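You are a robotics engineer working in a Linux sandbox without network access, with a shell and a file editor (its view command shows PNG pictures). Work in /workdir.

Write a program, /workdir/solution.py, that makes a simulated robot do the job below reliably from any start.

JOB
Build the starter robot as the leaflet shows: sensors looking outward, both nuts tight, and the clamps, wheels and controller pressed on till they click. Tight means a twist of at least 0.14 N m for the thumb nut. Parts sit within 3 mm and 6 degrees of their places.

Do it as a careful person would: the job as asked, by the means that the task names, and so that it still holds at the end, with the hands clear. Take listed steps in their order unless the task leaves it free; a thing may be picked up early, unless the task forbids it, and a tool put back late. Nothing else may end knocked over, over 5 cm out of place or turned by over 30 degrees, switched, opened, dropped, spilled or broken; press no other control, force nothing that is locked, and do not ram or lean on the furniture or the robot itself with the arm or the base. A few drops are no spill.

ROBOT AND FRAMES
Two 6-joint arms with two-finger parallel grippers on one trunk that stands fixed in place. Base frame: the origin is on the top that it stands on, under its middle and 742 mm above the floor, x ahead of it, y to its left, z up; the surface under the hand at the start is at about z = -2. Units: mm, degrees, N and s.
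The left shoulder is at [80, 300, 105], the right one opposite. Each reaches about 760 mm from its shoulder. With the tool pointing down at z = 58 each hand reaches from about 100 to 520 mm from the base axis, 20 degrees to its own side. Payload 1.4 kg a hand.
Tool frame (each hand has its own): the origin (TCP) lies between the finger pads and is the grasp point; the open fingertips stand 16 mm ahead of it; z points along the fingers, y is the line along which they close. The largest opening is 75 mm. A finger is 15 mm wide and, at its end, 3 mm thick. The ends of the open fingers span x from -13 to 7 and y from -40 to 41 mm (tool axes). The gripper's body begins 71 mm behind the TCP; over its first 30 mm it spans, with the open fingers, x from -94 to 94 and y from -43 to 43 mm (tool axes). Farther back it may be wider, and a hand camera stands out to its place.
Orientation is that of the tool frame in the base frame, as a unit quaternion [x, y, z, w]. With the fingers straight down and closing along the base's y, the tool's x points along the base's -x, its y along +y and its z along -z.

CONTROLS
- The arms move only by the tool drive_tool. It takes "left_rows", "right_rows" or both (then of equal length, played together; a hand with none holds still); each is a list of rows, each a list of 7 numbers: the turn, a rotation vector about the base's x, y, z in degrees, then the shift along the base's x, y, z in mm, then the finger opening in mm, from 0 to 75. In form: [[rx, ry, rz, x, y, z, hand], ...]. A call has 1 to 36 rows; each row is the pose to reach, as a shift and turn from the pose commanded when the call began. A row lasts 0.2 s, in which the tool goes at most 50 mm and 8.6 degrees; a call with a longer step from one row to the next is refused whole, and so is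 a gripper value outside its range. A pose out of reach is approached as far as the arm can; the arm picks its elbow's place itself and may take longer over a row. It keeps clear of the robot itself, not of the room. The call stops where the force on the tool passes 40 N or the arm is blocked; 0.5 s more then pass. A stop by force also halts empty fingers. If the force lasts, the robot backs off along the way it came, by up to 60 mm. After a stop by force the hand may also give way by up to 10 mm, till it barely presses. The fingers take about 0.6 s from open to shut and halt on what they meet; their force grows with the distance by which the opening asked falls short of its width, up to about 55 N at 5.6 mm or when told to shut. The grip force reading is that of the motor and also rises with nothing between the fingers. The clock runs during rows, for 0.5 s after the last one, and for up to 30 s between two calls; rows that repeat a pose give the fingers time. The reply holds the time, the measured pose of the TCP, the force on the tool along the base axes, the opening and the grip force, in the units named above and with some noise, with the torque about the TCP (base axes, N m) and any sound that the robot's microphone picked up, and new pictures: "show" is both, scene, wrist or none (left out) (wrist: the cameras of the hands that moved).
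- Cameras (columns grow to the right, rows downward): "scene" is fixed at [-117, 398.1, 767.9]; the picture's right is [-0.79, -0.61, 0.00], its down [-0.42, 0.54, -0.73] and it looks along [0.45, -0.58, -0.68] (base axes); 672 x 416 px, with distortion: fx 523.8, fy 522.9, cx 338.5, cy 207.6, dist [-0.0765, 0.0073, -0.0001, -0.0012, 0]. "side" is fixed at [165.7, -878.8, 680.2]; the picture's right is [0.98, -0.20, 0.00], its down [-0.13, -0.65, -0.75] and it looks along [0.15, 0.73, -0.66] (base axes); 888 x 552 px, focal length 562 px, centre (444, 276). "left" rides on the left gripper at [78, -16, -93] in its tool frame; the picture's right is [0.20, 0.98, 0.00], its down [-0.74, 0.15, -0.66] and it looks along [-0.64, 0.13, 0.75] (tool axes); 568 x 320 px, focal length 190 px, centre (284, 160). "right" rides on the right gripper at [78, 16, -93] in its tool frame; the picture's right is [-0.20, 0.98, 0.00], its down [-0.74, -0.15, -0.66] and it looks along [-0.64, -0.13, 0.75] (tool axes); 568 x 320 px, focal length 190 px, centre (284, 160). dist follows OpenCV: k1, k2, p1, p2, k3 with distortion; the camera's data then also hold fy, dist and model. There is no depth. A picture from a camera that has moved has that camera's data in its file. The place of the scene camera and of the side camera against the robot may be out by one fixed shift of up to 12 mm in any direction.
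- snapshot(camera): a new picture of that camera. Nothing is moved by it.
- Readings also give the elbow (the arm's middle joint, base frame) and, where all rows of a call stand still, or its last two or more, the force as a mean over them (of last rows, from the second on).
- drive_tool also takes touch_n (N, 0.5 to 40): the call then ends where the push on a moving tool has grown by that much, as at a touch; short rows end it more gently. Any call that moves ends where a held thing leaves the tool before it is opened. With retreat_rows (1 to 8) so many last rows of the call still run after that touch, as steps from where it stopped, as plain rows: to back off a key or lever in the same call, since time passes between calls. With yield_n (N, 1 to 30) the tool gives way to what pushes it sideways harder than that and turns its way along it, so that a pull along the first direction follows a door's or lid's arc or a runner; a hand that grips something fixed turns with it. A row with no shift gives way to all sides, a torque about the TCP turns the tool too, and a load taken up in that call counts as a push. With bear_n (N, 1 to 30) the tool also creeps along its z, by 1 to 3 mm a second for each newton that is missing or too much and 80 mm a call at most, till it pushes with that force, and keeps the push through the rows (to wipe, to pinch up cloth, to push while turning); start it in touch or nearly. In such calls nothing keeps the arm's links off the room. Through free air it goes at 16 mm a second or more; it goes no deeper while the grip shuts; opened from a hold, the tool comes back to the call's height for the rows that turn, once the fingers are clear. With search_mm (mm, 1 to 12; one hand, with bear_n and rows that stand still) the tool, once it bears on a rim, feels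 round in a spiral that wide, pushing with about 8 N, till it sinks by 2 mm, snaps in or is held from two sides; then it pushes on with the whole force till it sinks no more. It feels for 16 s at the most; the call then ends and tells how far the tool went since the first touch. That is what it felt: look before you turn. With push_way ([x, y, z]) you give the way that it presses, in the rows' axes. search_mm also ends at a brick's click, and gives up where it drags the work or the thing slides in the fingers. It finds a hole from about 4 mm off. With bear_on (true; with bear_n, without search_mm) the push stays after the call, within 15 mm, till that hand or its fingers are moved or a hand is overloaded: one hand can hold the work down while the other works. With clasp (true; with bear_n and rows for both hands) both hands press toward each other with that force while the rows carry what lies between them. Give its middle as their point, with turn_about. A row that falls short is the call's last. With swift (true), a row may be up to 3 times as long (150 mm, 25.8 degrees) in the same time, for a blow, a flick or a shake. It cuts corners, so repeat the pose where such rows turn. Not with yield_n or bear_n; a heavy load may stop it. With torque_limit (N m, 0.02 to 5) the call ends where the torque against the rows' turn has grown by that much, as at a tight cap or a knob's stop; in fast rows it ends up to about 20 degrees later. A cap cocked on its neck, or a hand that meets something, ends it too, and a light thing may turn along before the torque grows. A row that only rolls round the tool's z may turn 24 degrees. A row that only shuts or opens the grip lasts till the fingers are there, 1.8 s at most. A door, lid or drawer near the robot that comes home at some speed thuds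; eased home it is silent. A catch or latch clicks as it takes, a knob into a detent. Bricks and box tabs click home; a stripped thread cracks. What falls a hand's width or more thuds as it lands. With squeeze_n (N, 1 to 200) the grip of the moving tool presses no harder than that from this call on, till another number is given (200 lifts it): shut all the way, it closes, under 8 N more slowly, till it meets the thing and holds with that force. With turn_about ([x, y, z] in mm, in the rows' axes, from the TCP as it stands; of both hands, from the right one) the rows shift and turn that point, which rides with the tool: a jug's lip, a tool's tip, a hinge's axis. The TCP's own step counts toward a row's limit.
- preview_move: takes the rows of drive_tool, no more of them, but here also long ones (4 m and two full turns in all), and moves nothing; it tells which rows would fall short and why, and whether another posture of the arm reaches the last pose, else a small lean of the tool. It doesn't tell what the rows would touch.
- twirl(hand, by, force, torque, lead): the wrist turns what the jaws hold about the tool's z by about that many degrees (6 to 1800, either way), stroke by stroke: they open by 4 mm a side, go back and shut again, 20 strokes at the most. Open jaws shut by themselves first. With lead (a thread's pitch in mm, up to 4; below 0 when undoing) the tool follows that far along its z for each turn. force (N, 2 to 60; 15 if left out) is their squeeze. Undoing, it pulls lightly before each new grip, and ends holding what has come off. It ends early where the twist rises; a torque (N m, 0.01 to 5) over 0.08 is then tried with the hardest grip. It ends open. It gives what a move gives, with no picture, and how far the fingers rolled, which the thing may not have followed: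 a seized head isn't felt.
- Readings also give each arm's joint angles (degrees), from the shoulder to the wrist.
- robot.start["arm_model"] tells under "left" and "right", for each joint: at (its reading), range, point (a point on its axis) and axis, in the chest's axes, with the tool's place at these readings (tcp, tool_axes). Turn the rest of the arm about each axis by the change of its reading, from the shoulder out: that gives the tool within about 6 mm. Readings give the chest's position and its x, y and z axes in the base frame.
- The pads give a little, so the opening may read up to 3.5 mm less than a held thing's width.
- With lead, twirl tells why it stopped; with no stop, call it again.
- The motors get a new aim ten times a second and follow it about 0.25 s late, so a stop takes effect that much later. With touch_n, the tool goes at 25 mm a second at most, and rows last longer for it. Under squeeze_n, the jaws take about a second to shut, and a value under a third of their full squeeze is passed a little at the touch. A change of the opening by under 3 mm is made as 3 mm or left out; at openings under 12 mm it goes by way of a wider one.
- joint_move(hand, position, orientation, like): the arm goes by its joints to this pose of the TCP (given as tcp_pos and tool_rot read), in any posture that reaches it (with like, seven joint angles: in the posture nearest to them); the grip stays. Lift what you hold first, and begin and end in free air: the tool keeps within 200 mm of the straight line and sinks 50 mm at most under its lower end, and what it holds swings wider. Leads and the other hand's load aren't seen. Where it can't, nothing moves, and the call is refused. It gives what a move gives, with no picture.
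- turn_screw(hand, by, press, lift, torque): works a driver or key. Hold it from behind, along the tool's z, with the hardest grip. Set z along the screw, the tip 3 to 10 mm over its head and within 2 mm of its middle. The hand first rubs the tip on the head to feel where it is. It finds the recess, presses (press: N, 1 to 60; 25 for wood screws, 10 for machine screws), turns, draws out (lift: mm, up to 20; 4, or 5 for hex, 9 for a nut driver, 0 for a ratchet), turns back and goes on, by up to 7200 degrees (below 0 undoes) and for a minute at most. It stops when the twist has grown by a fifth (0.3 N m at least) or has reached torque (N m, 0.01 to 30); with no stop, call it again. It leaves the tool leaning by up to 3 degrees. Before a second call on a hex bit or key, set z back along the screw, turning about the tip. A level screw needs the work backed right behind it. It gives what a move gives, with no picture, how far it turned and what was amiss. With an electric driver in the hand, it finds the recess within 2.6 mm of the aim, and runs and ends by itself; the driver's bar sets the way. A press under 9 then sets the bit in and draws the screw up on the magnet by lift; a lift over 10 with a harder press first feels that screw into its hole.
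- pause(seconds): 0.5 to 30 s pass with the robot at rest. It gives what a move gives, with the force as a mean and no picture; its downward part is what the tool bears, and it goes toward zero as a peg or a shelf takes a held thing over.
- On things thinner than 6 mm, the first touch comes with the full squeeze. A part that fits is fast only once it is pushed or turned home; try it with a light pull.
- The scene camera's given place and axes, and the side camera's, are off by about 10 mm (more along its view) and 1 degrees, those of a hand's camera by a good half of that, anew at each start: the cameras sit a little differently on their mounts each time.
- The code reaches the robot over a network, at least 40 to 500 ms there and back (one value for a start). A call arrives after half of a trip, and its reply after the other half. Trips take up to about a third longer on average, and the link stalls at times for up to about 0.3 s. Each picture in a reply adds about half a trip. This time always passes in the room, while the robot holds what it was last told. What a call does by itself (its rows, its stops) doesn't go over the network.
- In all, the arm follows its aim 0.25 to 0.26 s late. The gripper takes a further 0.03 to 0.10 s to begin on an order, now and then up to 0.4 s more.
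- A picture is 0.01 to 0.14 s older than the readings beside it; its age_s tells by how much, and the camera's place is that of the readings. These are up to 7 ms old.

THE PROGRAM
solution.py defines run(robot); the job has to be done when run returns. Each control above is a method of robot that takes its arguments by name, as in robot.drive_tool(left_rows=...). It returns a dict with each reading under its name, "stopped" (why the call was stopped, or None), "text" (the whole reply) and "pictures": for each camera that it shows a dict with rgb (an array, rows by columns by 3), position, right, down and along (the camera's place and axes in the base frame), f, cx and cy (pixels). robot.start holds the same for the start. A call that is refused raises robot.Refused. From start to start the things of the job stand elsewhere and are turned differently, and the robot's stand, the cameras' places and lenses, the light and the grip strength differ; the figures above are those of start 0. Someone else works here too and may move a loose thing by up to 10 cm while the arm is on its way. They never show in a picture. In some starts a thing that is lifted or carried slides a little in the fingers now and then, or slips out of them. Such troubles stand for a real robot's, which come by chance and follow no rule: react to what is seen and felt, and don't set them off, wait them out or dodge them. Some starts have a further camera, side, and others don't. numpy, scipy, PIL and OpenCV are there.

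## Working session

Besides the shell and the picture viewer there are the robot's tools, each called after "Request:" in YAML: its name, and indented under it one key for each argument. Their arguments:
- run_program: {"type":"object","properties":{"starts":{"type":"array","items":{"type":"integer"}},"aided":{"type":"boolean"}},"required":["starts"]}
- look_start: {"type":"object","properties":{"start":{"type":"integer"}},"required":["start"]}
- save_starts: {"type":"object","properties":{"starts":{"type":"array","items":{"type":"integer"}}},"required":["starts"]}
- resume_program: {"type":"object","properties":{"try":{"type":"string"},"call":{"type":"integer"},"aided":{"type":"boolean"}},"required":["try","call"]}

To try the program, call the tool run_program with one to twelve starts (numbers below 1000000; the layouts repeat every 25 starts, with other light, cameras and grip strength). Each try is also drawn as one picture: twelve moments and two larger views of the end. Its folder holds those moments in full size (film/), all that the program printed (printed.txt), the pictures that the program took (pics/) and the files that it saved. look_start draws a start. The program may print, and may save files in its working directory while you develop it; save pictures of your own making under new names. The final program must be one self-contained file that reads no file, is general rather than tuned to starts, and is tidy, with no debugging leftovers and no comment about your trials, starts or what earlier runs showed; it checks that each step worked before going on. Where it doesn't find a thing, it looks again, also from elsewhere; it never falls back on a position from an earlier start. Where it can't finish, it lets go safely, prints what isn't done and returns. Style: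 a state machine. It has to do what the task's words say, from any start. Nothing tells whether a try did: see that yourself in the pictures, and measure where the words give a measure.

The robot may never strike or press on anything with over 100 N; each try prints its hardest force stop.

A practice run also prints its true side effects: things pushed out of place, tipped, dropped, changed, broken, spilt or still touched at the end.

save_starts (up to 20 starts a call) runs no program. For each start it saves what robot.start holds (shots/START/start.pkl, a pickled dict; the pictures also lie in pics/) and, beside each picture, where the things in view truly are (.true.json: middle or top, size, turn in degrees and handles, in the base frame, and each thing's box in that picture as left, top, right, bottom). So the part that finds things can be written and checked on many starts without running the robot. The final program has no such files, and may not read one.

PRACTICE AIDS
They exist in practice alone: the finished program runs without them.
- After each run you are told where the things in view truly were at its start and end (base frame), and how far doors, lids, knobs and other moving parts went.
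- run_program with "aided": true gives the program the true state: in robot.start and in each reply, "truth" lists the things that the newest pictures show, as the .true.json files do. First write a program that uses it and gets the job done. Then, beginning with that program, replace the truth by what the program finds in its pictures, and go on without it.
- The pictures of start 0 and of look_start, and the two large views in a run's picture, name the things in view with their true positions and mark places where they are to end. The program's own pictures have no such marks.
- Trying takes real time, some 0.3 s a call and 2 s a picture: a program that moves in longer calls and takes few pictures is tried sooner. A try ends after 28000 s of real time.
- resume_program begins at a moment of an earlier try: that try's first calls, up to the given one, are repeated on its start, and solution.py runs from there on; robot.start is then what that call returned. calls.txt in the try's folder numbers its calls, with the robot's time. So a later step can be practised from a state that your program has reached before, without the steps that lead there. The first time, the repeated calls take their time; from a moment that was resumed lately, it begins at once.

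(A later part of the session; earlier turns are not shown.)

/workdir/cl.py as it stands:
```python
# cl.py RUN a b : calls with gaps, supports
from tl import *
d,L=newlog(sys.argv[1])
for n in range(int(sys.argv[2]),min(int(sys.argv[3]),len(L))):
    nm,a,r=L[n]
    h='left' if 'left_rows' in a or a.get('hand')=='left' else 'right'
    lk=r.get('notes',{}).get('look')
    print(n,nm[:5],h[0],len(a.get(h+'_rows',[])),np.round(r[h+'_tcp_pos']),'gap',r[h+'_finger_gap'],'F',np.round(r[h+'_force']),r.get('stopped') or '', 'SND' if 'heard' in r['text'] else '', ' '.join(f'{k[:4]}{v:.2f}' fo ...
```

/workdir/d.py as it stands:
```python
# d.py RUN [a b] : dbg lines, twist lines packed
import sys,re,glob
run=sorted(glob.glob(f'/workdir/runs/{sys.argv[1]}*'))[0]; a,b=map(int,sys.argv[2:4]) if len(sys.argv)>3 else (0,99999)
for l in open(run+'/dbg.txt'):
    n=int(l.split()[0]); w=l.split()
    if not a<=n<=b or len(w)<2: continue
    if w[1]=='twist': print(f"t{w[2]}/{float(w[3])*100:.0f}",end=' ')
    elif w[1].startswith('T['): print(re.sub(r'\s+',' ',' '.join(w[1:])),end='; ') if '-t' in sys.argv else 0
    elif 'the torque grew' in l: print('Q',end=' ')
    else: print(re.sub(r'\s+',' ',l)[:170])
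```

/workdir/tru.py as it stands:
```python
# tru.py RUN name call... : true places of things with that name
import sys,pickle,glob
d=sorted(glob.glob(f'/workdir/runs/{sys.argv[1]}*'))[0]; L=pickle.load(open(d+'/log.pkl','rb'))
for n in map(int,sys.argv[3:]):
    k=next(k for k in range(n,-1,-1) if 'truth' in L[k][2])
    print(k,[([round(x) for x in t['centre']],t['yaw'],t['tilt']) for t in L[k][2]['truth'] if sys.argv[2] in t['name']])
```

```bash
cd /workdir && python3 d.py 044_start3 | cut -c1-150 | head -50; python3 d.py 044_start3 | cut -c1-150 | tail -12
```

```text
10 leaflet [471.7 21.2] -135 264 
13 leaflet [474.5 12.8] -135 569 
16 leaflet [480.2 12.8] -135 680 
17 leaflet [480.2 12.8] -135 633 
17 TARGET controller 335 
26 picked -0.9 [ 0.1 -0.2 -0.1 0.7 -0.1 -2. ] 
29 DROPPED Lost('the controller is not where it was') 
48 plan controller 75 left [287.4 561.3] [435.2 291.2] [-34, 25] 
59 picked 0.0 [-0.1 0.7 0.1 3.6 0.3 6.4] 
64 set 0.8 
66 release 10.0 0.3 
68 looking after controller 
94 TROUBLE Trouble('no controller was found') [('seek_part', 2481)] 
110 > right hand out of reach, approached as far as the arm can: row 24 (row 24: the arm would meet the robot's body; short by 4.0 mm and 2.0 degrees)
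118 TROUBLE Trouble('no controller was found') [('seek_part', 2481)] 
125 > right hand out of reach, approached as far as the arm can: row 25 (row 25: the arm would meet the robot's body; short by 8.0 mm and 5.0 degrees)
135 TROUBLE Trouble('no controller was found') [('seek_part', 2481)] 
142 > right hand out of reach, approached as far as the arm can: row 18 (row 18: the arm would meet the robot's body; short by 1.0 mm and 7.0 degrees)
147 > left hand out of reach, approached as far as the arm can: row 4 (row 4: the arm would meet the robot's body; short by 16.0 mm and 5.0 degrees) 
149 > left hand out of reach, approached as far as the arm can: row 3 (row 3: the arm would meet the robot's body; short by 5.0 mm and 2.0 degrees) 
156 > right hand out of reach, approached as far as the arm can: row 34 (row 34: the arm would meet the robot's body; short by 15.0 mm and 4.0 degrees
157 TROUBLE Trouble('no controller was found') [('seek_part', 2481)] 
161 > right hand out of reach, approached as far as the arm can: row 5 (row 5: the arm would meet the robot's body; short by 2.0 mm and 10.0 degrees) 
175 TROUBLE Trouble('no controller was found') [('seek_part', 2481)] 
190 > right hand out of reach, approached as far as the arm can: row 23 (row 23: the arm would meet the robot's body; short by 8.0 mm and 4.0 degrees)
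198 TROUBLE Trouble('no controller was found') [('seek_part', 2481)] 
218 TROUBLE Trouble('no controller was found') [('seek_part', 2481)] 
239 > right hand out of reach, approached as far as the arm can: row 23 (row 23: the arm would meet the robot's body; short by 5.0 mm and 3.0 degrees)
240 TROUBLE Trouble('no controller was found') [('seek_part', 2481)] 
240 GAVE UP 
240 TARGET motor 375 
252 picked -0.8 [ 0. -0.6 -0.1 -0. 0.1 1.6] 
255 DROPPED Lost('the motor is not where it was') 
257 plan motor 9 left [328.6 448.9] [249.2 165.6] [-11, -11] 
266 picked -0.8 [-0.1 -0.4 0.1 -2.3 0.1 0.1] 
266 WOULD FIT motor 
271 set -0.3 
273 release 10.0 -0.2 
275 TARGET sensor 411 
287 picked -1.0 [-0. -0.1 0.1 0.7 -0.2 0.9] 
290 DROPPED Lost('the sensor is not where it was') 
293 plan sensor 60 left [445.2 452.3] [370. 515.] [-8, -8] 
305 picked -1.0 [ 0.1 -0.5 -0.1 -0.1 -0. 4.1] 
310 set -0.3 
312 release 5.0 -0.2 
314 plan sensor 44 left [359.2 524.7] [410. 400.] [34, -48] 
324 picked -1.0 [ 0. 0.1 -0.1 -0.9 -0.1 1.6] 
329 set 0.1 
331 release 10.0 -0.4 
333 looking after sensor 
2177 set 0.4 
2179 release 10.0 0.5 
2181 looking after sensor 
2182 plan sensor 59 left [407.5 478.6] [349.1 550. ] [-3, -3] 
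2194 picked -0.8 [ 0. 0.1 -0. 0.2 0. 4.4] 
2199 set -0.0 
2201 release 6.0 -0.3 
2203 plan sensor 44 left [335.2 549.3] [236.7 253.5] [-45, 48] 
2213 picked -1.0 [-0.1 0.5 0.1 2. 0. 2. ] 
2213 WOULD FIT sensor 
2218 set -0.2 
2220 release 7.0 0.3 
```

```bash
cd /workdir && cat src/j_plans.py
```

```text
# ------------------------------------------------------------------ choosing arms, grasps and places

LOOSE, HOVER = 3.0, 50.0
RELAY_COST = 12.0
FOOTPRINT = np.vstack([np.linspace(a, b, 9) for a, b in itertools.pairwise(
    [(30, -60, 0), (46, -44, 0), (59, 8, 0), (59, 48, 0), (46, 60, 0), (0, 60, 0), (-46, 60, 0), (-59, 48, 0), (-59, 8, 0), (-46, -44, 0), (-30, -60, 0), (30, -60, 0)])])
ELBOW_ROOM = np.vstack([FOOTPRINT[::5], [(x, y, 0) for x in (-80, 80) for y in (5, 28, 50)]])
HULL_CORNERS = HAND_HULL.corners[ConvexHull(HAND_HULL.corners).vertices]


@dataclass(eq=False)
class Stance:
    """How an arm holds a part at a station: the grasp, the twin of the part that it is taken on, and the fingers' opening."""
    station: "Station"
    arm: Arm
    grasp: Grasp
    twin: np.ndarray
    gap: float
    cost: float = 0.0


class Station:
    """A pose of a part and the ways in which the arms can hold it there; their room is checked when they are asked for."""

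    def __init__(self, room, kind, pose, obstacles, cost=0.0, seat=None, rest=None, lies=None):
        self.room, self.kind, self.pose, self.obstacles, self.checked = room, kind, pose, obstacles, {}
        self.seat, self.rest, self.lies = seat, rest, lies
        self.tools = (pose @ np.array(kind.twins))[None] @ np.array([grasp.tool for grasp in kind.grasps])[:, None]
        self.hovers, self.way_in = self.tools @ shift(z=-HOVER), shift(z=12)
        lean = np.arccos(np.clip(-self.tools[..., 2, 2], -1, 1)) / RAD
        cost = cost + (lean / (11 if seat else kind.easy_tilt)) ** 2 + np.array([grasp.pinch.cost / 2 for grasp in kind.grasps])[:, None]
        cost = cost + room.dice.uniform(0, 4 * room.setbacks, cost.shape)
        if seat:
            chassis = pose @ inv(seat.pose)
            self.hovers = shift(*chassis[:3, :3] @ seat.way * (seat.entry + 3) + (0, 0, 25)) @ self.tools
            self.tools = shift(*chassis[:3, :3] @ seat.way * seat.short) @ self.tools
            self.way_in = shift(*chassis[:3, :3] @ seat.way * (seat.entry + 7 - seat.short))
            flat_view = np.maximum(0.72 - self.tools[..., 2, :3] @ (0.6, 0, -0.8), 0) * seat.way[2]
            cost = cost + 1 - self.tools[..., :2, 0] @ unit(chassis[:2, 3] - pose[:2, 3]) + (flat_view / 0.05) ** 2
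        height = (self.tools[..., 2, :3] @ HULL_CORNERS.T).min(-1) + self.tools[..., 2, 3] - room.world.table
        self.costs = []
        for arm in room.arms:
            off = room.world.state[FIRST[arm.hand] + OFFSETS]
            spare = np.minimum(*(joint_room(inverse(arm.hand, tools) - off) for tools in (self.tools, self.hovers)))
            crowded = np.maximum(320 - length(pose[:2, 3] - BASE[room.other(arm).hand][:2]), 0) / 6
            self.costs.append(np.where((spare > 4) & (lean < (3 if seat and seat.hold == "thread" else 62)) & (height > 2), cost + crowded + np.maximum(16 - spare, 0) ** 2 / 40, np.inf))
        self.bounds = np.min(self.costs, axis=2)

    def surcharge(self, costs):
        """Adds to what each arm's stances cost."""
        self.costs = [old + new for old, new in zip(self.costs, costs)]
        self.bounds = np.min(self.costs, axis=2)

    def best(self, side, index):
        """The cheapest stance with room for this arm and grasp, or None."""
        if (side, index) not in self.checked:
            arm, grasp, costs = self.room.arms[side], self.kind.grasps[index], self.costs[side][index]
            pinch, best = grasp.pinch, None
            rooms = {LOOSE: 0} if self.seat else {pinch.room: 0, pinch.room / 2: pinch.room / 2}
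            for twin, (room, extra) in itertools.product(np.argsort(costs), rooms.items()):
                if costs[twin] + extra >= (best.cost if best else np.inf):
                    continue
                tool, hover = self.room.over_floor(self.tools[index, twin], pinch), self.hovers[index, twin]
                raised = tool[2, 3] - self.tools[index, twin, 2, 3]
                spare = AMPLE if raised < 7 else -1
                for pose in (tool, between(tool, hover, 0.3), hover, self.way_in @ tool):
                    spare = min(spare, self.room.clearance(arm, pose, pinch.width + room, self.obstacles)) if spare > -1 else spare
                cost = costs[twin] + extra + 6 * max(1.5 - spare, 0) + 20 * (raised > 5)
                if spare > (-0.5 if self.seat else 0.5) and cost < (best.cost if best else np.inf):
                    best = Stance(self, arm, grasp, self.kind.twins[twin], pinch.width + room, cost)
            self.checked[side, index] = best
            self.bounds[side, index] = best.cost if best else np.inf
        return self.checked[side, index]


class InHand:
    """Stands for the station of a part that an arm holds already."""

    def __init__(self, arm):
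        self.bounds = np.full((len(HANDS), len(arm.held.kind.grasps)), np.inf)
        misses = [length(to_step(arm.held.offset @ grasp.tool)) for grasp in arm.held.kind.grasps]
        key = HANDS.index(arm.hand), np.argmin(misses)
        self.bounds[key], self.checked = 0, {key: Stance(self, arm, arm.grasp, SAME, 0)}

    def best(self, side, index):
        return self.checked[side, index]


def carry_costs(heres, theres):
    """The least that it can cost to carry a part from each of some stations to each of others."""
    bounds = np.array([there.bounds for there in theres]).reshape(len(theres), -1)
    return np.array([(here.bounds.ravel() + bounds).min(1) for here in heres])


def settle(here, there):
    """The two stances that seem cheapest for a carry, or None if they had yet to be checked."""
    key = np.unravel_index((here.bounds + there.bounds).argmin(), here.bounds.shape)
    if key in here.checked and key in there.checked:
        return here.best(*key), there.best(*key)
    if here.best(*key):
        there.best(*key)
    return None


def first_carry(starts, goals, relays=(), stops=0):
    """The cost and the first two stances of the cheapest way from a start to a goal with so many stops at relays."""
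    legs = list(zip([starts] + [[take for _, take in relays]] * stops, [[put for put, _ in relays]] * stops + [goals]))
    while starts and goals and (relays or not stops):
        totals, sources = np.zeros(len(starts)), []
        for heres, theres in legs:
            costs = totals[:, None] + carry_costs(heres, theres)
            totals = costs.min(0)
            sources.append(costs.argmin(0))
        if np.isinf(totals.min()):
            break
        index, carries = totals.argmin(), []
        for (heres, theres), source in zip(legs[::-1], sources[::-1]):
            carries.append(settle(heres[source[index]], theres[index]))
            index = source[index]
        if all(carries):
            return totals.min(), carries[-1]
    return np.inf, None


def near_side(points):
    """The pinches on the near side of a part with these points, in a frame at its top whose x leads away from the arm."""
    def width(depth):
        return np.ptp(np.r_[0, points[points[:, 0] < depth, 1]])

    pinches = [Pinch(shift(-short, 0, -drop) @ turn(y=-lean), min(2 * np.abs(points[:, 1]).max(), 60),
                     3 * short - 3 * drop + 25 * (width(12 - short) - width(5.5 - short)))
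               for short, drop, lean in itertools.product((0, 3, 6, 9, 13), (2, 6), (0, 3, 5, 6.5, 8))]
    return Kind("near side of a part", 0, MOTOR, pinches=pinches)


def awkwardness(chassis):
    """How badly the chassis stands for one hand to work on its rear while the other holds its front."""
    rear, front, costs = carry(chassis, (0, 45, 0))[:2], carry(chassis, (0, -17, 0))[:2], []
    for worker, helper in itertools.permutations(BASE[hand][:2] for hand in HANDS):
        strains = np.maximum(np.abs([length(rear - worker) - 320, length(front - helper) - 440]) - (60, 90), 0) / 25
        facing = np.arccos(np.clip(unit(front - rear) @ unit(unit(helper - front) + unit(rear - worker)), -1, 1)) / RAD
        costs.append(strains @ strains + (facing / 20) ** 2)
    return min(costs)


class Planner(Surveyor):
    @property
    def chassis(self):
        return self.all_of(KINDS["chassis"])[0]

    def over_floor(self, tool, pinch):
        """The tool's pose, raised as far as its fingertips need to clear the floor of the pinch."""
        lowest = carry(tool, finger_shape(round(pinch.gap))[0].corners)[:, 2].min()
        return shift(z=max(self.world.table + pinch.floor - lowest, 0)) @ tool

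    def room_at(self, points, *ignored):
        """How far each of these points on the table is from the nearest thing."""
        outlines = [carry(pose, kind.skeleton) for kind, pose in self.obstacles(*ignored)]
        outlines += [FOOTED.skeleton(15), CELLS[self.unexplained() > 0.25]]
        behind = carry(inv(self.pose(self.leaflet)), points)[:, 1] > -30
        return KDTree(np.vstack(outlines)[:, :2]).query(points[:, :2])[0] * (self.kit_area(points) > 0.4) * ~behind

    def free_spots(self, kind, *ignored):
        """Roomy places that were seen to be bare and that one arm or both reach well, each with a cost."""
        room = self.room_at(CELLS, *ignored) - kind.solid.radius
        strain = [(np.maximum(np.abs(length(CELLS[:, :2] - BASE[hand][:2]) - 330) - 70, 0) / 50) ** 2 for hand in HANDS]
        cost = np.where(room > 18, (np.maximum(70 - room, 0) / 25) ** 2 + 30 * np.maximum(0.8 - self.shown, 0), np.inf)
        cost += length(CELLS - self.middle(self.chassis)) / 150
        spots = {}
        for wanted in (*strain, sum(strain)):
            total = cost + wanted
            for _ in range(3):
                spots[total.argmin()] = cost[total.argmin()]
                total = np.where(length(CELLS - CELLS[total.argmin()]) < 60, np.inf, total)
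        return [(CELLS[index], cost) for index, cost in spots.items()]

    def relays(self, kind, *ignored):
        """Pairs of stations at which a part can be put down, if need be leaning so that it tips upright, and taken again."""
        obstacles, pairs = self.obstacles(*ignored), []
        for ((x, y, _), cost), (rest, leans) in itertools.product(self.free_spots(kind, *ignored), kind.stands()):
            for yaw in np.arange(0, kind.period(rest), 45):
                lies = shift(x, y, self.world.table) @ turn(z=yaw) @ rest
                take = Station(self, kind, lies, obstacles)
                for lean in leans:
                    pose = lies @ turn(*lean)
                    pose = shift(z=self.world.table - carry(pose, kind.solid.corners)[:, 2].min()) @ pose
                    pairs.append((Station(self, kind, pose, obstacles, RELAY_COST + cost + (length(lean) / 9) ** 2, rest=rest, lies=lies), take))
        return pairs

    def seat_stations(self, seats):
        """The stations of those seats to which nothing on the table bars the way."""
        chassis, others = self.pose(self.chassis), self.obstacles(self.chassis, *self.fitted)

        def free(seat):
            poses = [chassis @ shift(*np.multiply(seat.way, height)) @ seat.pose for height in (2, seat.entry, seat.entry + 9)]
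            return all(gap_between((seat.kind.solid, seat.kind.skeleton), (kind.solid, kind.skeleton), inv(pose) @ other) > 4
                       for pose in poses for kind, other in others)

        return [Station(self, seat.kind, chassis @ seat.pose, self.obstacles(), seat=seat) for seat in seats if free(seat)]

    def plan_slide(self):
        """The part by which to slide the chassis over the table to a handier pose, and the stances at both ends."""
        handle = next((thing for thing in self.fitted if thing.kind is KINDS["deck"]), self.chassis)
        built, start = [self.chassis, *self.fitted], self.pose(self.chassis)
        offset, steps = inv(start) @ self.pose(handle), np.arange(-150, 151, 15)
        moves = [(shift(x, y) @ start @ turn(z=yaw), np.hypot(x, y) / 60 + abs(yaw) / 90)
                 for x in steps for y in steps for yaw in range(-105, 106, 15) if np.hypot(x, y) + abs(yaw) >= 30]
        rooms = self.room_at(np.vstack([carry(pose, ELBOW_ROOM) for pose, _ in moves]), *built).reshape(len(moves), -1).min(1)
        costs = [cost + awkwardness(pose) + max(25 - room, 0) ** 2 / 30 for (pose, cost), room in zip(moves, rooms)]
        moves = [(costs[index], moves[index][0]) for index in np.argsort(costs)]
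        moves = moves[:200] + moves[200:3000:6]
        swept = [carry(between(start, pose, share), FOOTPRINT) for _, pose in moves for share in np.linspace(0, 1, 9)]
        rooms = self.room_at(np.reshape(swept, (-1, 3)), *built).reshape(-1, 9, len(FOOTPRINT)).min(2)
        tight = np.maximum(np.minimum(rooms[:, 0], 16) - rooms.min(1), 0) ** 2 / 12 + 4 * (rooms[:, 1:] < 4).sum(1) ** 2
        obstacles = self.obstacles(*built)
        goals = [Station(self, handle.kind, moves[index][1] @ offset, obstacles, moves[index][0] + tight[index])
                 for index in np.argsort([cost for cost, _ in moves] + tight)[:120]]
        here = Station(self, handle.kind, start @ offset, self.obstacles(handle))
        here.surcharge([np.inf if arm.held else 0 for arm in self.arms])
        stances = first_carry([here], goals)[1]
        if not stances:
            raise Trouble("the chassis cannot be brought to a handier place")
        log("slide", stances[0].arm.hand, apart(start, stances[1].station.pose @ inv(offset)), round(awkwardness(start)), round(awkwardness(stances[1].station.pose @ inv(offset))), round(stances[1].cost))
        return handle, *stances

    def stance_at(self, kind, pose, *ignored):
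        """The best stance for taking hold of a part at this pose."""
        station = Station(self, kind, pose, self.obstacles(*ignored))
        stances = first_carry([station], [station])[1]
        if not stances:
            raise Awkward(f"no hand gets at the {kind.name}")
        return stances[0]

    def plan_drag(self, thing):
        """The stance in which the fingertips get at a part that no hand can take, and the step by which to draw it."""
        points, obstacles = carry(self.pose(thing), thing.kind.skeleton), self.obstacles(thing)
        tops = points[points[:, 2] > points[:, 2].max() - 1]
        stations = [Station(self, PAW, shift(*tops[length(tops - tops.mean(0)).argmin()]), obstacles, 80 * (self.drags != 4))]
        for arm, slant in itertools.product(self.arms, (0, -12, 12, -25, 25)):
            x, y, _ = self.middle(thing) - BASE[arm.hand]
            top = shift(*self.middle(thing)[:2], tops[:, 2].max()) @ turn(z=np.arctan2(y, x) / RAD + slant)
            stations.append(Station(self, near_side(carry(inv(top), points)), top, obstacles))
        stances = min((first_carry([station], [station]) for station in stations), key=lambda way: way[0])[1]
        if not stances:
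            raise Trouble(f"the {thing.kind.name} is out of reach")
        station = stances[0].station
        arm, tool, middle = stances[0].arm, station.pose @ stances[0].twin @ stances[0].grasp.tool, self.middle(thing)

        def cost(step):
            over = middle[None] + step + (0, 0, 100)
            tall = min(FIXTURES.distance(over, 150), LEAFLET.distance(carry(inv(self.pose(self.leaflet)), over), 150))
            rooms = self.room_at(np.vstack(np.linspace(points, points + step, 6)), thing).reshape(6, -1).min(1)
            blocked = min(joint_room(arm.joints_for(shift(*step) @ tool)) - 3, self.clearance(arm, shift(*step) @ tool, stances[0].gap, obstacles)) < 0
            return max(length(over[0] - BASE[arm.hand]), 500) - tall - min(rooms[-1], 25) + 3 * np.maximum(6 - rooms, 0).sum() + 500 * blocked

        return stances[0], min((carry(turn(z=angle), (reach, 0, 0)) for angle in range(0, 360, 15) for reach in (22, 42, 85)[:2 + (stances[0].gap > 0)]), key=cost)

    def plan_rest(self, arm):
        """The stance in which to put down what an arm holds."""
        stances = first_carry([InHand(arm)], [put for put, _ in self.relays(arm.held.kind)])[1]
        if not stances:
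            raise Trouble(f"there is no place to put the {arm.held.kind.name}")
        return stances[1]

    def plan(self, seats):
        """The part to take next for one of these seats, and the stances to take it and to put it."""
        kind = seats[0].kind
        starts = ({InHand(arm): arm.held for arm in self.arms if arm.held} or
                  {Station(self, kind, self.pose(thing), self.obstacles(thing), 5 * (not thing.sure)): thing
                   for thing in self.all_of(kind) if self.loose(thing)})
        goals, relays = self.seat_stations(seats), None
        if not first_carry(goals, goals)[1]:
            raise Awkward(f"no hand gets at the place of the {kind.name}")
        cost, stances = first_carry(list(starts), goals)
        for stops in (1, 2, 3):
            if cost > (RELAY_COST + 8) * stops ** 2:
                relays = relays or self.relays(kind)
                cost, stances = min((cost, stances), first_carry(list(starts), goals, relays, stops), key=lambda way: way[0])
        if not stances:
            thing = max(starts.values(), key=lambda thing: thing.belief)
            raise Trouble(f"the {kind.name} cannot be brought to its place") if self.holder(thing) else Unhandy(thing)
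        log("plan", kind.name, round(cost), stances[0].arm.hand, self.middle(starts[stances[0].station])[:2], stances[1].station.pose[:2, 3], tilts(stances))
        return starts[stances[0].station], *stances
```

```bash
cd /workdir && cat src/k_skills.py
```

```text
# ------------------------------------------------------------------ taking, setting down and fitting parts

HARDEST, GENTLE, HOME, CREEP = 32.0, 4.0, 1.7, 1.0


def scatter(count):
    """The points of a spiral that fills the plane evenly, from its middle out."""
    return np.sqrt(count) * np.cos(2.4 * count + np.array([0, np.pi / 2, 0]))


class Handler(Planner):
    aside = trim = np.zeros(3)

    def watch(self, arm, reply, thing, first=False):
        """Takes in a picture that has to show the thing, and what the arm holds."""
        supports = self.look(arm, reply, thing)
        if first and thing is not self.chassis and supports[thing] and self.faces_about(arm, Picture(reply["pictures"][arm.hand]), thing):
            self.turn_about(thing)
            raise Trouble(f"the {thing.kind.name} faces the other way")
        for wanted in (arm.held, thing):
            if wanted and supports[wanted] < SEEN * (0.5 if wanted is arm.held else 1):
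                raise Lost(wanted)
        return supports

    def straddle(self, thing, stance, pose):
        """Brings the open fingers round the pinch of a stance at a pose in the frame of a thing."""
        arm, pinch = stance.arm, stance.grasp.pinch

        def tool(back):
            return self.over_floor(self.pose(thing) @ pose @ stance.twin @ stance.grasp.tool, pinch) @ shift(z=-back)

        self.watch(arm, self.travel(arm, arm.posture(tool(HOVER)), stance.gap, show="wrist"), thing, first=True)
        self.watch(arm, arm.move(tool(30), 12, show="wrist"), thing)
        arm.settle(tool(22), 2.5)
        self.watch(arm, arm.move(tool(11), 5, show="wrist"), thing)
        if not arm.settle(tool(CREEP)) < 6:
            raise Trouble(f"something keeps the fingers from the {thing.kind.name}")

    def pick(self, thing, stance):
        arm, pinch = stance.arm, stance.grasp.pinch
        self.straddle(thing, stance, SAME)
        self.look(arm, arm.grip(pinch.width + 5, show="wrist"), thing)
        arm.grip(0, squeeze_n=30)
        if arm.gap > pinch.width + 3:
            arm.grip(stance.gap)
            arm.settle(shift(z=3.5) @ arm.tool)
            arm.grip(0)
        pads = shift(z=-PAD) @ inv(arm.tool) @ self.pose(thing) @ stance.twin @ stance.grasp.tool @ shift(z=PAD)
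        if not -4 < arm.gap - pinch.width < 2:
            arm.grip(stance.gap)
            raise Lost(thing)
        self.odd *= 1 - around(self.middle(thing), 25)
        if thing.kind.name + " stand" in KINDS and thing.offset is SAME:
            self.things.append(Thing(KINDS[thing.kind.name + " stand"], thing.place, SAME))
        pads = to_pose(to_step(pads) * (0, 1, 0, 1, 0, 1))
        arm.held, arm.grasp, thing.place = thing, stance.grasp, None
        arm.first_hold = thing.offset = shift(z=PAD) @ pads @ shift(z=-PAD) @ inv(stance.grasp.tool)
        arm.move(shift(z=12) @ arm.tool @ shift(z=-3), 5)
        self.watch(arm, arm.move(shift(z=10) @ arm.tool @ shift(z=-25), show="wrist"), thing)
        log(" picked", round(arm.gap - pinch.width, 1), to_step(thing.offset @ stance.grasp.tool))

    def release(self, arm, width):
        """Opens the fingers as far as leaves them the most room on both their sides."""
        arm.held, obstacles = None, self.obstacles(arm.held)
        gap = max(np.ceil(width + np.arange(1.2, 10)),
                  key=lambda gap: min(self.clearance(arm, arm.tool, gap, obstacles), (gap - width) / 2) - abs(gap - width - 5) / 50)
        arm.grip(gap)
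        log(" release", gap - width, round(arm.gap - gap, 1))
        if arm.gap < gap - 1:
            self.work_loose(arm, width)

    def work_loose(self, arm, width):
        """Frees fingers that have opened against something: tries smaller openings till the chassis stays behind as they rise."""
        start, play = arm.tool, arm.gap - width
        for share in (0.7, 0.95, 0.4):
            arm.grip(0)
            before = self.touch_look(arm, arm.grip(width + 0.2 + share * play, show="wrist"))[self.chassis]
            if self.touch_look(arm, arm.move(start @ shift(z=-13), 4, show="wrist"))[self.chassis] >= 0.75 * before:
                return
            arm.move(start, 4)

    def set_down(self, thing, stance):
        """Puts the held part on the table at a station."""
        arm, station = stance.arm, stance.station

        def tool(height):
            return shift(z=height) @ station.pose @ stance.twin @ inv(thing.offset)

        def height():
            return carry(self.pose(thing), thing.kind.solid.corners)[:, 2].min() - self.world.table

        self.watch(arm, self.travel(arm, arm.joints_for(tool(40)), show="wrist"), thing)
        self.watch(arm, arm.move(tool(9), 10, show="wrist"), thing)
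        arm.move(tool(4), 3)
        lag = arm.lag
        arm.move(shift(z=-height() - 4) @ arm.tool, 2.5)
        arm.ease((lag + arm.lag) / 2)
        log(" set", round(height(), 1))
        if height() > 4 + 2 * self.setbacks:
            self.odd += (self.shown + 1) * around(self.middle(thing), 15)
            raise Trouble(f"something lies where the {thing.kind.name} was to be put")
        lies = shift(*self.middle(thing)[:2] - carry(station.lies, thing.kind.solid.middle)[:2]) @ station.lies
        arm.grip(0, squeeze_n=GENTLE)
        self.release(arm, stance.grasp.pinch.width)
        thing.place, thing.offset = self.world.new_place(), station.rest
        self.world.put(thing.place, lies @ inv(station.rest), (3, 3, 4))
        arm.ease(lag)
        self.look_after(arm, self.withdraw(arm), thing)

    def look_after(self, arm, reply, thing):
        """Sees how a part lies that was let go on the table, if need be from other sides too."""
        self.upset.add(thing.kind)
        if self.look(arm, reply, thing)[thing] < WELL_SEEN:
            log(" looking after", thing.kind.name)
            thing.belief, thing.lead = 0.3, 0
            self.unseen += 3 * around(self.middle(thing), 40)
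            self.world.loosen(thing.place, (8, 8, 20))
            self.survey([thing.kind], 4, lambda: thing.sure)

    def slide(self, handle, here, there):
        """Slides the chassis over the table by a part of it."""
        arm, start, pinch = here.arm, self.pose(self.chassis), here.grasp.pinch
        offset = inv(start) @ here.station.pose
        self.straddle(self.chassis, here, offset)
        arm.grip(0, squeeze_n=20)
        start, goal, lag = self.pose(self.chassis), there.station.pose @ inv(offset), arm.lag
        hold, count = inv(start) @ arm.tool, int(np.abs(apart(start, goal)).max() / 4) + 2
        postures = [arm.joints_for(between(start, goal, share) @ hold) for share in np.linspace(0, 1, count)]
        arm.send([joints + lag + arm.strain(joints, self.world.tool(arm.hand, joints)[:3, 3], (0, 0, -2)) for joints in postures])
        self.world.put(self.chassis.place, arm.tool @ inv(hold), (3, 3, 4))
        self.release(arm, max(arm.gap + 1, pinch.width))
        arm.ease(lag)
        self.watch(arm, self.withdraw(arm), self.chassis)

    def drag(self, thing, stance, step):
        """Draws a part over the table, pinched by the very fingertips or under the shut ones."""
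        arm, pinched = stance.arm, stance.gap > 0
        self.straddle(thing, stance, inv(self.pose(thing)) @ stance.station.pose)
        lag, start = arm.lag, arm.tool
        if pinched:
            arm.grip(0, squeeze_n=20)
        else:
            arm.move(shift(z=-7) @ start, 2.5)
            arm.ease(lag + arm.strain(arm.joints, self.middle(thing), (0, 0, -3.5)))
        if arm.gap > 2 or not pinched:
            arm.play(arm.line(shift(*step) @ arm.tool, 4))
        self.world.put(thing.place, shift(*apart(start, arm.tool)[3:5]) @ self.world.pose(thing.place), (4, 4, 12))
        log(" dragged", arm.gap, step, apart(start, arm.tool)[3:])
        if pinched:
            arm.move(shift(z=start[2, 3] - arm.tool[2, 3] - 3) @ arm.tool, 2.5)
            arm.grip(0, squeeze_n=GENTLE)
            arm.grip(stance.gap)
        arm.ease(lag)
        self.look_after(arm, arm.move(shift(z=25) @ arm.tool @ shift(z=-20), 8, show="wrist"), thing)

    def aim(self, seat, height, snuggle=-1.0):
        """The shift of a part that is so far short of its seat, and so far toward a wall that guides it in."""
        return np.dot((height, snuggle), (seat.way, seat.wall)) + np.cross(seat.way, self.aside) + self.trim

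    def seat_tool(self, thing, stance, *shortfall):
        """The tool's pose with the held part short of its seat."""
        seat = stance.station.seat
        return self.pose(self.chassis) @ shift(*self.aim(seat, *shortfall)) @ seat.pose @ stance.twin @ inv(thing.offset)

    def seat_error(self, thing, stance):
        """The turn and shift of the held part from its seat, in the chassis' axes."""
        middle = shift(*thing.kind.solid.middle)
        return apart(stance.station.seat.pose @ stance.twin @ middle, inv(self.pose(self.chassis)) @ self.pose(thing) @ middle)

    def seat_height(self, thing, stance):
        return self.seat_error(thing, stance)[3:] @ stance.station.seat.way

    def feel_table(self, thing, stance):
        """Stands a held wheel on the table before its shaft, where it is at the shaft's height."""
        arm, seat = stance.arm, stance.station.seat
        for height in (12, 3):
            self.watch(arm, arm.move(shift(z=height) @ self.seat_tool(thing, stance, seat.entry + 7), 6, show="wrist"), self.chassis)
        lag = arm.lag
        arm.move(shift(z=-self.seat_error(thing, stance)[5] - 5) @ arm.tool, 2.5)
        self.watch(arm, arm.ease(lag, show="wrist"), self.chassis)
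        self.trim = np.array([0, 0, self.seat_error(thing, stance)[5] + 0.5])
        log(" table", self.trim, arm.force, truth(self, thing, stance))

    def line_up(self, thing, stance):
        """Brings the held part to just short of where it meets its seat."""
        arm, seat = stance.arm, stance.station.seat
        if seat.hold == "shaft":
            self.feel_table(thing, stance)
        for height in (9, 4.5, 1.8, 4, 1.8, 4, 1.8)[bool(self.aside.any() or self.trim.any()):]:
            self.watch(arm, arm.move(self.seat_tool(thing, stance, seat.entry + height), 6, show="wrist"), self.chassis)
            miss = self.seat_error(thing, stance)[3:] - self.aim(seat, seat.entry)
            if height < 2 and length(np.cross(miss, seat.way)) < 0.8:
                break
        if length(miss) > 7:
            raise Awkward(f"something is in the way of the {thing.kind.name}")
        log(" above", self.seat_error(thing, stance), truth(self, thing, stance))

    def touch_look(self, arm, reply, *fitted):
        """Takes in a picture after a touch that may have shifted the chassis."""
        self.world.loosen(self.chassis.place, 1.5)
        return self.look(arm, reply, self.chassis, *fitted)

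    def sink(self, thing, stance, lag):
        """Lets the held part into its seat as far as it goes under a light push; gives how far it has yet to go."""
        arm, seat, before = stance.arm, stance.station.seat, np.inf
        while seat.snug - 1 < (height := self.seat_height(thing, stance)) < before - 1:
            snuggle = -1 if height > seat.entry - 1.3 else 2.5 * (height > seat.snug + 0.5)
            before, postures = height, arm.line(self.seat_tool(thing, stance, min(height, seat.entry + 1) - 5, snuggle), 2)
            self.touch_look(arm, arm.send(np.add(postures + postures[-1:], lag), show="wrist"))
            log("  in", self.seat_error(thing, stance), arm.force, truth(self, thing, stance))
        return height

    def felt_miss(self, thing, stance):
        """The shift from its seat of a held part that rests on a rim, whose height tells how far it is from the camera."""
        arm, seat, axes = stance.arm, stance.station.seat, self.pose(self.chassis)[:3, :3]
        ray = unit(self.middle(thing) - arm.camera[:3, 3]) @ axes
        ray *= ray @ seat.way / ((ray @ seat.way) ** 2 + 0.1)
        rise = np.clip(min(np.subtract((*seat.rims, seat.snug), self.seat_height(thing, stance)), key=abs), -4, 4)
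        slight = np.clip(rise, -1.3, 1.3)
        if abs(rise) < 4 and seat.way[2]:
            step = shift(*(rise - slight) * axes @ ray @ arm.tool[:3, :3])
            arm.first_hold, thing.offset = step @ arm.first_hold, step @ thing.offset
        return self.seat_error(thing, stance)[3:] - self.trim + slight * ray * (abs(rise) < 4) * seat.way[2]

    def sweep(self, thing, stance, count):
        """Slides the held part, which rests on a rim, across the middle of its seat, each time a little differently."""
        arm, seat, start, axes = stance.arm, stance.station.seat, stance.arm.tool, self.pose(self.chassis)[:3, :3]
        miss, borne = self.felt_miss(thing, stance) + 0.3 * scatter(count + 0.1), arm.force[2]
        across = axes @ (np.cross(seat.way, np.cross(seat.way, miss)) + np.sign(seat.entry - 1.3 - miss @ seat.way) * np.multiply(seat.wall, 1.5))
        for _ in range(9):
            arm.play(arm.line(shift(*unit(across) * 2.2) @ arm.tool, 1.2))
            if apart(start, arm.tool)[3:] @ unit(across) > length(across) + 0.9 or arm.force[2] > borne + 4:
                break
        log("  wiggled", self.seat_error(thing, stance), arm.force, truth(self, thing, stance))

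    def press(self, arm, seat, lag, force):
        """Presses down with about this force and lets off again; gives the force to try next."""
        foot, before = carry(self.pose(self.chassis), seat.foot), arm.tool
        arm.ease(lag + arm.strain(arm.joints, foot, self.pose(self.chassis)[:3, :3] @ seat.push * force))
        felt = length(arm.force)
        reply = arm.ease(lag, show="wrist")
        dragged = (carry(arm.tool @ inv(before), foot) - foot)[:2]
        if length(dragged) > 3:
            self.world.put(self.chassis.place, shift(*dragged) @ self.pose(self.chassis), 2)
        self.touch_look(arm, reply)
        return min(force * min(1.35, HARDEST / (felt + 1)), 1.15 * HARDEST)

    def insert(self, thing, stance, attempt):
        """Feels the held part into its seat and presses it, if it is pressed from above; gives whether it is in."""
        arm, seat = stance.arm, stance.station.seat
        lag, force, presses = arm.lag, 15 if seat.snug else 6, 0
        for count in range(7):
            height = self.sink(thing, stance, lag)
            astray = count == 0 and self.seat_error(thing, stance)[3:] @ seat.wall < -1
            if not seat.short and height < seat.snug + 2.5 and not astray:
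                harder = self.press(arm, seat, lag, force)
                log("  pushed", self.seat_error(thing, stance), round(force), truth(self, thing, stance))
                height = self.seat_height(thing, stance)
                thing.home = self.clicked if seat.hold else height < HOME
                if height < seat.snug + 1.2:
                    force, presses = harder, presses + 1
            if thing.home or presses == seat.presses or count > 1 + presses or (seat.short and height < self.deepest(thing, stance) + 1.2):
                break
            self.sweep(thing, stance, count + 2 * attempt)
        arm.ease(lag)
        return thing.home or height < self.deepest(thing, stance) + 1.5 + attempt * (not seat.snug)

    def deepest(self, thing, stance):
        """How far short of its seat the held part is when it binds, or when the fingers meet what is built."""
        arm, seat, built = stance.arm, stance.station.seat, [(part.kind, self.pose(part)) for part in self.fitted]
        return next((height for height in np.arange(seat.snug, seat.snug + 4, 0.5)
                     if self.clearance(arm, self.seat_tool(thing, stance, height), arm.gap, built) > -0.5), seat.snug)

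    def withdraw(self, arm):
        """Draws the opened fingers out of the work."""
        goal = arm.tool @ shift(z=-45)
        reply = arm.move(goal, 8, show="wrist")
        return arm.move(goal, 8, show="wrist") if reply["stopped"] else reply

    def fit(self, thing, stance):
        """Puts the held part into its seat and lets go."""
        arm, seat = stance.arm, stance.station.seat
        self.clicked, self.aside, self.trim = False, np.zeros(3), np.zeros(3)
        hover = shift(z=25) @ self.seat_tool(thing, stance, seat.entry + 3)
        self.watch(arm, self.travel(arm, arm.joints_for(hover), show="wrist"), self.chassis)
        for attempt in range(6):
            self.aside = 0.6 * scatter(attempt) * (-1) ** self.setbacks
            self.line_up(thing, stance)
            if attempt == 5:
                raise Trouble(f"the {thing.kind.name} does not go in")
            if self.insert(thing, stance, attempt):
                break
        height = 0 if thing.home else self.seat_height(thing, stance)
        self.release(arm, stance.grasp.pinch.width)
        thing.place, thing.offset, thing.seat = self.chassis.place, shift(*np.multiply(seat.way, height)) @ seat.pose, seat
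        thing.tries = 0
        self.fitted.append(thing)
        self.inspect(arm, thing)

    def inspect(self, arm, thing):
        """Draws the hand off a fitted part and sees whether that is in its seat, and how deep."""
        support, thing.tries = self.touch_look(arm, self.withdraw(arm), thing)[thing], thing.tries + 1
        if thing.kind is KINDS["motor"]:
            thing.home = support > 0.4 and -2 < thing.proud < 1.1 + 0.3 * thing.tries
        elif not thing.seat.hold and support > SEEN:
            thing.home = abs(thing.proud) < HOME + (1.5 if thing.home else 0.2 + 0.3 * thing.tries)
        elif thing.seat.hold in ("hooks", "shaft", "click"):
            thing.home = self.clicked or (thing.tries > 3 and support > SEEN and abs(thing.proud) < 1)
        log(" fitted", thing.kind.name, thing.home, round(thing.proud, 1), round(support, 2), truth(self, thing))
        if thing.home:
            thing.offset = thing.seat.pose
        elif support < SEEN / 2 and thing.tries > 2:
            raise Lost(thing)
```

```bash
cd /workdir && python3 d.py 044_start3 | cut -c1-150 | grep -v "release\|set \|out of reach" | sed -n '28,62p'; python3 d.py 044_start3 | grep -c "plan sensor"; cat src/f_kit.py
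```

```text
290 DROPPED Lost('the sensor is not where it was') 
293 plan sensor 60 left [445.2 452.3] [370. 515.] [-8, -8] 
305 picked -1.0 [ 0.1 -0.5 -0.1 -0.1 -0. 4.1] 
314 plan sensor 44 left [359.2 524.7] [410. 400.] [34, -48] 
324 picked -1.0 [ 0. 0.1 -0.1 -0.9 -0.1 1.6] 
333 looking after sensor 
334 plan sensor 59 left [411.8 429.1] [385. 10.9] [-3, -3] 
347 picked -1.0 [-0. 0.5 0. 1.3 -0. 7.1] 
356 plan sensor 44 left [384. 25.1] [410. 400.] [-45, 37] 
367 picked -1.0 [-0.1 0. -0. 1.7 0.1 1.9] 
376 looking after sensor 
377 plan sensor 59 left [405. 424.4] [385. 10.9] [-3, -3] 
388 picked -1.0 [ 0. 0.5 -0. 0. 0.1 6.8] 
397 plan sensor 44 left [385.7 24.5] [410. 475.] [-45, 37] 
412 picked -1.0 [-0.1 -0.4 -0. 0.7 0.2 3. ] 
422 looking after sensor 
423 plan sensor 59 left [430.6 452.7] [370. 515.] [3, 3] 
435 picked -1.0 [ 0. -0.3 -0. -0.6 -0. 4.8] 
444 plan sensor 44 left [360.6 525.6] [410. 400.] [34, -48] 
454 picked -1.0 [-0. -0.4 -0. -1.2 -0.1 2.1] 
463 looking after sensor 
464 plan sensor 59 left [410. 429.6] [385. 10.9] [-3, -3] 
473 picked -0.8 [-0. -0. 0. 0.4 0. 4.3] 
482 plan sensor 44 left [383.4 26.2] [410. 475.] [-45, 37] 
492 picked -1.0 [-0. -0.1 -0. 0.8 0. 0.9] 
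502 looking after sensor 
503 plan sensor 59 left [433.2 453.4] [370. 515.] [3, 3] 
515 picked -1.0 [-0. -0.2 -0. -0.7 0. 4.8] 
524 plan sensor 44 left [360.3 525.6] [410. 400.] [34, -48] 
535 picked -0.8 [-0. -0.4 -0. -1. -0.1 2. ] 
545 looking after sensor 
546 plan sensor 59 left [412.6 428.6] [385. 10.9] [-3, -3] 
556 picked -0.8 [-0. -0.1 -0. 0.1 0.1 4.5] 
565 plan sensor 44 left [384.9 24.4] [410. 475.] [-45, 37] 
576 picked -1.0 [-0.1 0. 0.1 0. 0.1 1.1] 
94
# ------------------------------------------------------------------ the kit: how its parts lie, are held and go together

PAD = 10.0


@dataclass(eq=False)
class Pinch:
    """Where the pads take a part: they close along the frame's y from so much room, and their tips keep over the floor."""
    frame: np.ndarray
    width: float
    cost: float = 0.0
    room: float = 14.0
    floor: float = 2.6

    @property
    def gap(self):
        return self.width + self.room


@dataclass(eq=False)
class Grasp:
    """A pinch and the tool's pose for it, in the part's frame."""
    pinch: Pinch
    tool: np.ndarray


@dataclass(eq=False)
class Kind:
    name: str
    count: int
    solid: Solid
    colours: list = field(default_factory=list)
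    pinches: list = field(default_factory=list)
    twins: list = field(default_factory=lambda: [SAME])
    falls: list = field(default_factory=list)
    leans: dict = field(default_factory=lambda: {0: 0})
    easy_tilt: float = 20.0

    def __post_init__(self):
        self.about_turn = shift(*self.solid.middle) @ turn(z=180) @ shift(*-self.solid.middle)
        self.skeleton = self.solid.skeleton(3 if self.solid.radius < 100 else self.solid.radius / 12)
        self.rests = [SAME] + [shift(*-carry(fall, self.solid.middle)[:2], -carry(fall, self.solid.corners)[:, 2].min()) @ fall
                               for fall in self.falls]
        self.grasps = [Grasp(pinch, pinch.frame @ turn(z=flip) @ turn(y=tilt) @ DOWN @ shift(z=-PAD))
                       for pinch in self.pinches for flip in (0, 180) for tilt in np.arange(-180, 180, 11.25)]

    def stands(self):
        """The rests in which the part may be put down, each with the leans from which it tips back into it."""
        axes = [pinch.frame[:3, 1] for pinch in self.pinches]
        return [(self.rests[index], {tuple(angle * axis) for angle in np.arange(-lean, lean + 1, 11.25) for axis in axes})
                for index, lean in self.leans.items()]

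    def turned(self, pose):
        """By how many degrees a pose in the part's frame differs from the nearest of its twins."""
        return np.arccos(min(max(np.trace(pose @ twin) for twin in self.twins) / 2 - 1, 1)) / RAD

    def period(self, rest):
        """The turn on the table after which a part that rests like this looks the same."""
        return 360 / sum((rest @ twin @ inv(rest))[2, 2] > 0.999 for twin in self.twins)


@dataclass(eq=False)
class Seat:
    """A part's pose on the chassis, and how far out of it, along way, it may land on rims and begins to bind."""
    kind: Kind
    pose: np.ndarray
    rims: tuple
    snug: float = 0.0
    hold: str = ""
    way: tuple = (0, 0, 1)
    wall: tuple = (0, 0, 0)
    slant: float = 0.0
    presses: int = 4

    @property
    def entry(self):
        return self.rims[0]

    @property
    def foot(self):
        """Where a push on the part passes into the chassis."""
        return np.r_[np.median(carry(self.pose, self.kind.skeleton), 0)[:2], carry(self.pose, self.kind.solid.corners)[:, 2].min() + 4]

    @property
    def push(self):
        """The way to push on the part: at the chassis' edge it slants inward, so as not to tip it."""
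        return np.r_[-self.slant * unit(self.foot[:2]), -1]

    @property
    def short(self):
        """How far short of its seat the part is brought, if it is made fast in a step of its own."""
        return self.snug * (self.hold in ("hooks", "shaft", "thread"))


@dataclass(eq=False)
class Thing:
    """A thing rides at offset on a place of the world, or in the tool of the arm that holds it."""
    kind: Kind
    place: np.ndarray
    offset: np.ndarray
    seat: Seat = None
    belief: float = 0.0
    lead: float = 0.0
    home: bool = False
    screwed: float = 0.0
    twist: float = 0.0
    tries: int = 0

    @property
    def proud(self):
        """How far it stands out of its seat."""
        return apart(self.seat.pose, self.offset)[3:] @ self.seat.way

    @property
    def sure(self):
        """Whether enough views agree that it is there, and on the way it lies."""
        return self.belief >= 1.5 and self.lead >= 0.2


def spins(axis, count, height=0.0):
    return [shift(z=height) @ turn(**{axis: 360 * index / count}) @ shift(z=-height) for index in range(count)]


ACROSS = turn(z=90)
KINDS = {kind.name: kind for kind in (
    Kind("chassis", 1, CHASSIS, [BLUE], [Pinch(shift(0, POSTS[0][1], PLATE + 23) @ ACROSS, 57, room=18)]),
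    Kind("motor", 2, MOTOR, [BRASS, BRONZE], [Pinch(shift(z=15), 16), Pinch(shift(z=17) @ ACROSS, 36.3, 16, floor=11)], spins("x", 4, 8)),
    Kind("clamp", 2, CLAMP, [ORANGE], [Pinch(shift(-4, 0, 6.9) @ turn(y=-90), 23), Pinch(shift(-10.8, 0, 6.9) @ turn(y=-90) @ ACROSS, 13.8)],
         spins("x", 2, 6.9), [turn(y=90), turn(y=-90), turn(x=90)], {0: 11.25, 1: 22.5, 2: 0, 3: 0}),
    Kind("wheel", 2, WHEEL, [BLACK], [Pinch(shift(z=24), 40), Pinch(shift(z=38) @ ACROSS, 12, 30)], spins("x", 24, 24), [SAME, turn(y=90), turn(y=-90)],
         {1: 11.25, 2: 0, 3: 0}),
    Kind("battery", 1, BATTERY, [YELLOW], [Pinch(shift(z=13.5), 22), Pinch(shift(z=13.5) @ ACROSS, 44, 10), Pinch(shift(z=6) @ ACROSS, 44, 30)],
         spins("z", 2), [turn(x=90), turn(x=180)], {0: 22.5, 1: 11.25}),
    Kind("sensor", 3, SENSOR, [BLACK, GREEN, RED],
         [Pinch(shift(z=20) @ ACROSS, 18), Pinch(shift(0, -5, 23) @ turn(x=3) @ ACROSS, 18, 20), Pinch(shift(z=29), 8, 24)],
         falls=[turn(x=-93), turn(x=70), turn(y=90), turn(y=-90)], leans={0: 11.25, 1: 0, 3: 0, 4: 0}),
    Kind("spacer", 4, SPACER, [CREAM], [Pinch(shift(z=21), 12)], spins("z", 24), [turn(x=90)], {0: 11.25, 1: 0}),
    Kind("deck", 1, DECK, [JADE], [Pinch(shift(z=21.5) @ ACROSS, 21), Pinch(shift(z=22), 34.8, 24)], falls=[SAME], leans={1: 0}),
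    Kind("nut", 2, NUT, [BRASS], [Pinch(shift(z=12.5), 22), Pinch(shift(z=8), 22, 30)], spins("z", 24), [turn(x=180), turn(x=90)], {0: 11.25, 2: 11.25}),
    Kind("controller", 1, CONTROLLER, [NAVY], [Pinch(shift(0, -2, 18.8) @ ACROSS, 14, floor=12.6), Pinch(shift(z=12), 38, 10)],
         falls=[turn(y=180), turn(y=110), turn(y=-110)], leans={0: 33.75, 2: 11.25, 3: 11.25}),
    Kind("strip", 1, STRIP, [WHITE], twins=spins("z", 2)),
    Kind("wheel stand", 2, WHEEL_STAND), Kind("deck stand", 1, DECK_STAND), Kind("leaflet", 1, LEAFLET))}

SIDES = ((1, SAME), (-1, turn(z=180)))
ON_PLATE = shift(z=PLATE)
SEATS = [
    *[Seat(KINDS["motor"], ON_PLATE @ shift(24 * side, AXLE) @ facing, (9.5, 6.8, 5), 2.8, wall=(-side, 0, 0), presses=2)
      for side, facing in SIDES],
    *[Seat(KINDS["clamp"], ON_PLATE @ shift(24 * side, AXLE, 9.6) @ turn(y=90) @ shift(z=-6.9), (16, 6.8), 4, "hooks") for side, _ in SIDES],
    *[Seat(KINDS["wheel"], ON_PLATE @ shift(53 * side, AXLE, -16) @ facing, (10,), 3, "shaft", (side, 0, 0)) for side, facing in SIDES],
    Seat(KINDS["battery"], ON_PLATE @ shift(0, -17.5, 1.4), (3,)),
    *[Seat(KINDS["sensor"], ON_PLATE @ slot, (7.9,), 5, slant=0.2) for slot in SLOTS],
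    *[Seat(KINDS["spacer"], ON_PLATE @ shift(x, y), (37, 26) if y > AXLE else (30.7,)) for x, y in POSTS],
    Seat(KINDS["deck"], ON_PLATE @ shift(0, AXLE, 12), (13, 7)),
    *[Seat(KINDS["nut"], ON_PLATE @ shift(x, y, 26), (11.2,), 5.5, "thread") for x, y in POSTS[2:]],
    Seat(KINDS["controller"], ON_PLATE @ shift(0, AXLE + 1.2, 27.8), (6,), 4.5, "click")]
AXLE_ENDS = Kind("axle", 0, MOTOR, pinches=[Pinch(shift(10, 0, 16.2) @ ACROSS, 56, room=8, floor=PLATE + 10.2)])
FINGERTIPS = Kind("top of a part", 0, MOTOR, pinches=[Pinch(shift(z=9), 0, room=0)], twins=spins("z", 12), easy_tilt=2.5)
BRACE = Kind("top of the chassis", 0, MOTOR, pinches=[Pinch(shift(z=11) @ turn(x=lean), 0, room=0) for lean in (0, 32, 50)], twins=spins("z", 18))
PAW = Kind("top of a loose part", 0, MOTOR, pinches=[Pinch(shift(z=10) @ turn(x=lean), 0, room=0) for lean in (0, 32, 48, 58)], twins=spins("z", 24))
ON_THREAD = Grasp(Pinch(SAME, 22, room=11), shift(z=14 + PAD) @ DOWN @ shift(1.3))
BRACE_SPOTS = [shift(x, -17, PLATE + height) for x, height in ((-33, 0), (-11, 16.4), (11, 16.4), (33, 0))]
```

```bash
cd /workdir && python3 cl.py 044_start3 322 335 | cut -c1-200; python3 tru.py 044_start3 "wall sensor" 324 325 326 332 333 | cut -c1-300; cat vz.py | head -40
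```

```text
322 drive l 1 [348. 538.   8.] gap 17.0 F [1. 0. 0.]   
323 drive l 3 [347. 537.  20.] gap 17.0 F [ 0.  0. -1.]   
324 drive l 3 [337. 545.  51.] gap 17.0 F [ 0.  1. -1.]   whee0.60 moto0.61 sens0.56
325 drive l 23 [417. 394.  70.] gap 17.0 F [-1. -0. -0.]   whee0.74 spac0.60 moto0.59 sens0.68
326 drive l 5 [414. 392.  36.] gap 17.0 F [0. 0. 1.]   whee0.54 spac0.48 moto0.57 sens0.67
327 drive l 2 [416. 393.  30.] gap 17.0 F [ 2. -1.  0.]   
328 drive l 3 [416. 394.  27.] gap 17.0 F [ 0. -1.  2.]   
329 drive l 1 [416. 394.  28.] gap 17.0 F [-1.  0.  0.]   
330 drive l 1 [416. 394.  27.] gap 17.7 F [ 1. -0.  1.]   
331 drive l 1 [416. 394.  27.] gap 27.6 F [ 0. -0.  0.]   
332 drive l 1 [415. 395.  26.] gap 27.6 F [-1. -0.  0.]   
333 drive l 7 [416. 362.  55.] gap 27.6 F [-1.  0. -0.]   whee0.54 spac0.58 moto0.59 sens0.24
334 drive l 23 [382. 387. 103.] gap 14.7 F [-0. -1. -0.]   
324 [([354, 532, 43], 46.0, 90), ([209, -140, 7], -100.0, 0), ([450, 155, 7], 73.0, 0)]
325 [([416, 402, 50], 1.0, 8), ([209, -140, 7], -100.0, 0), ([450, 155, 7], 73.0, 0)]
326 [([412, 401, 17], 1.0, 8), ([209, -140, 7], -100.0, 0), ([450, 155, 7], 73.0, 0)]
332 [([414, 431, 0], 0.0, 90), ([209, -140, 7], -100.0, 0), ([450, 155, 7], 73.0, 0)]
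333 [([414, 431, 0], 0.0, 90), ([209, -140, 7], -100.0, 0), ([450, 155, 7], 73.0, 0)]
# vz.py kind scale radius RUN:call[n] ... : zoom on a thing
from tl import *
kind,s,r=sys.argv[1],float(sys.argv[2]),int(sys.argv[3]); ims=[]; cache={}
for spec in sys.argv[4:]:
    run,c=spec.split(':'); n=int(c.rstrip('n'))
    if run not in cache: cache[run]=newlog(run)
    d,L=cache[run]
    while 'look' not in L[n][2].get('notes',{}): n+=1
    lk=L[n][2]['notes']['look']; p=getpic(d,L,n,lk[0]); pic=Picture(p)
    sc=[(KINDS[k].solid,P) for k,P,_ in lk[3] if k in KINDS]+[(fingers(lk[1]),inv(lk[2]))]
    P=min([P for k,P,_ in lk[3] if k==kind],key=lambda P:length(P[:3,3])); u=np.rint(pic.project(carry(P,KINDS[kind].solid.middle))).astype(int)
    x0=int(np.clip(u[0]-r,0,568-2*r)); y0=int(np.clip(u[1]-r,0,320-2*r))
    im=draw(p,[] if c.endswith('n') else sc,(x0,y0,x0+2*r,y0+2*r),s); cv2.putText(im,spec,(3,14),0,.45,(0,0,255),1); ims.append(im)
montage(ims,min(len(ims),int(1100//(2*r*s))),'/tmp/m.png')
```

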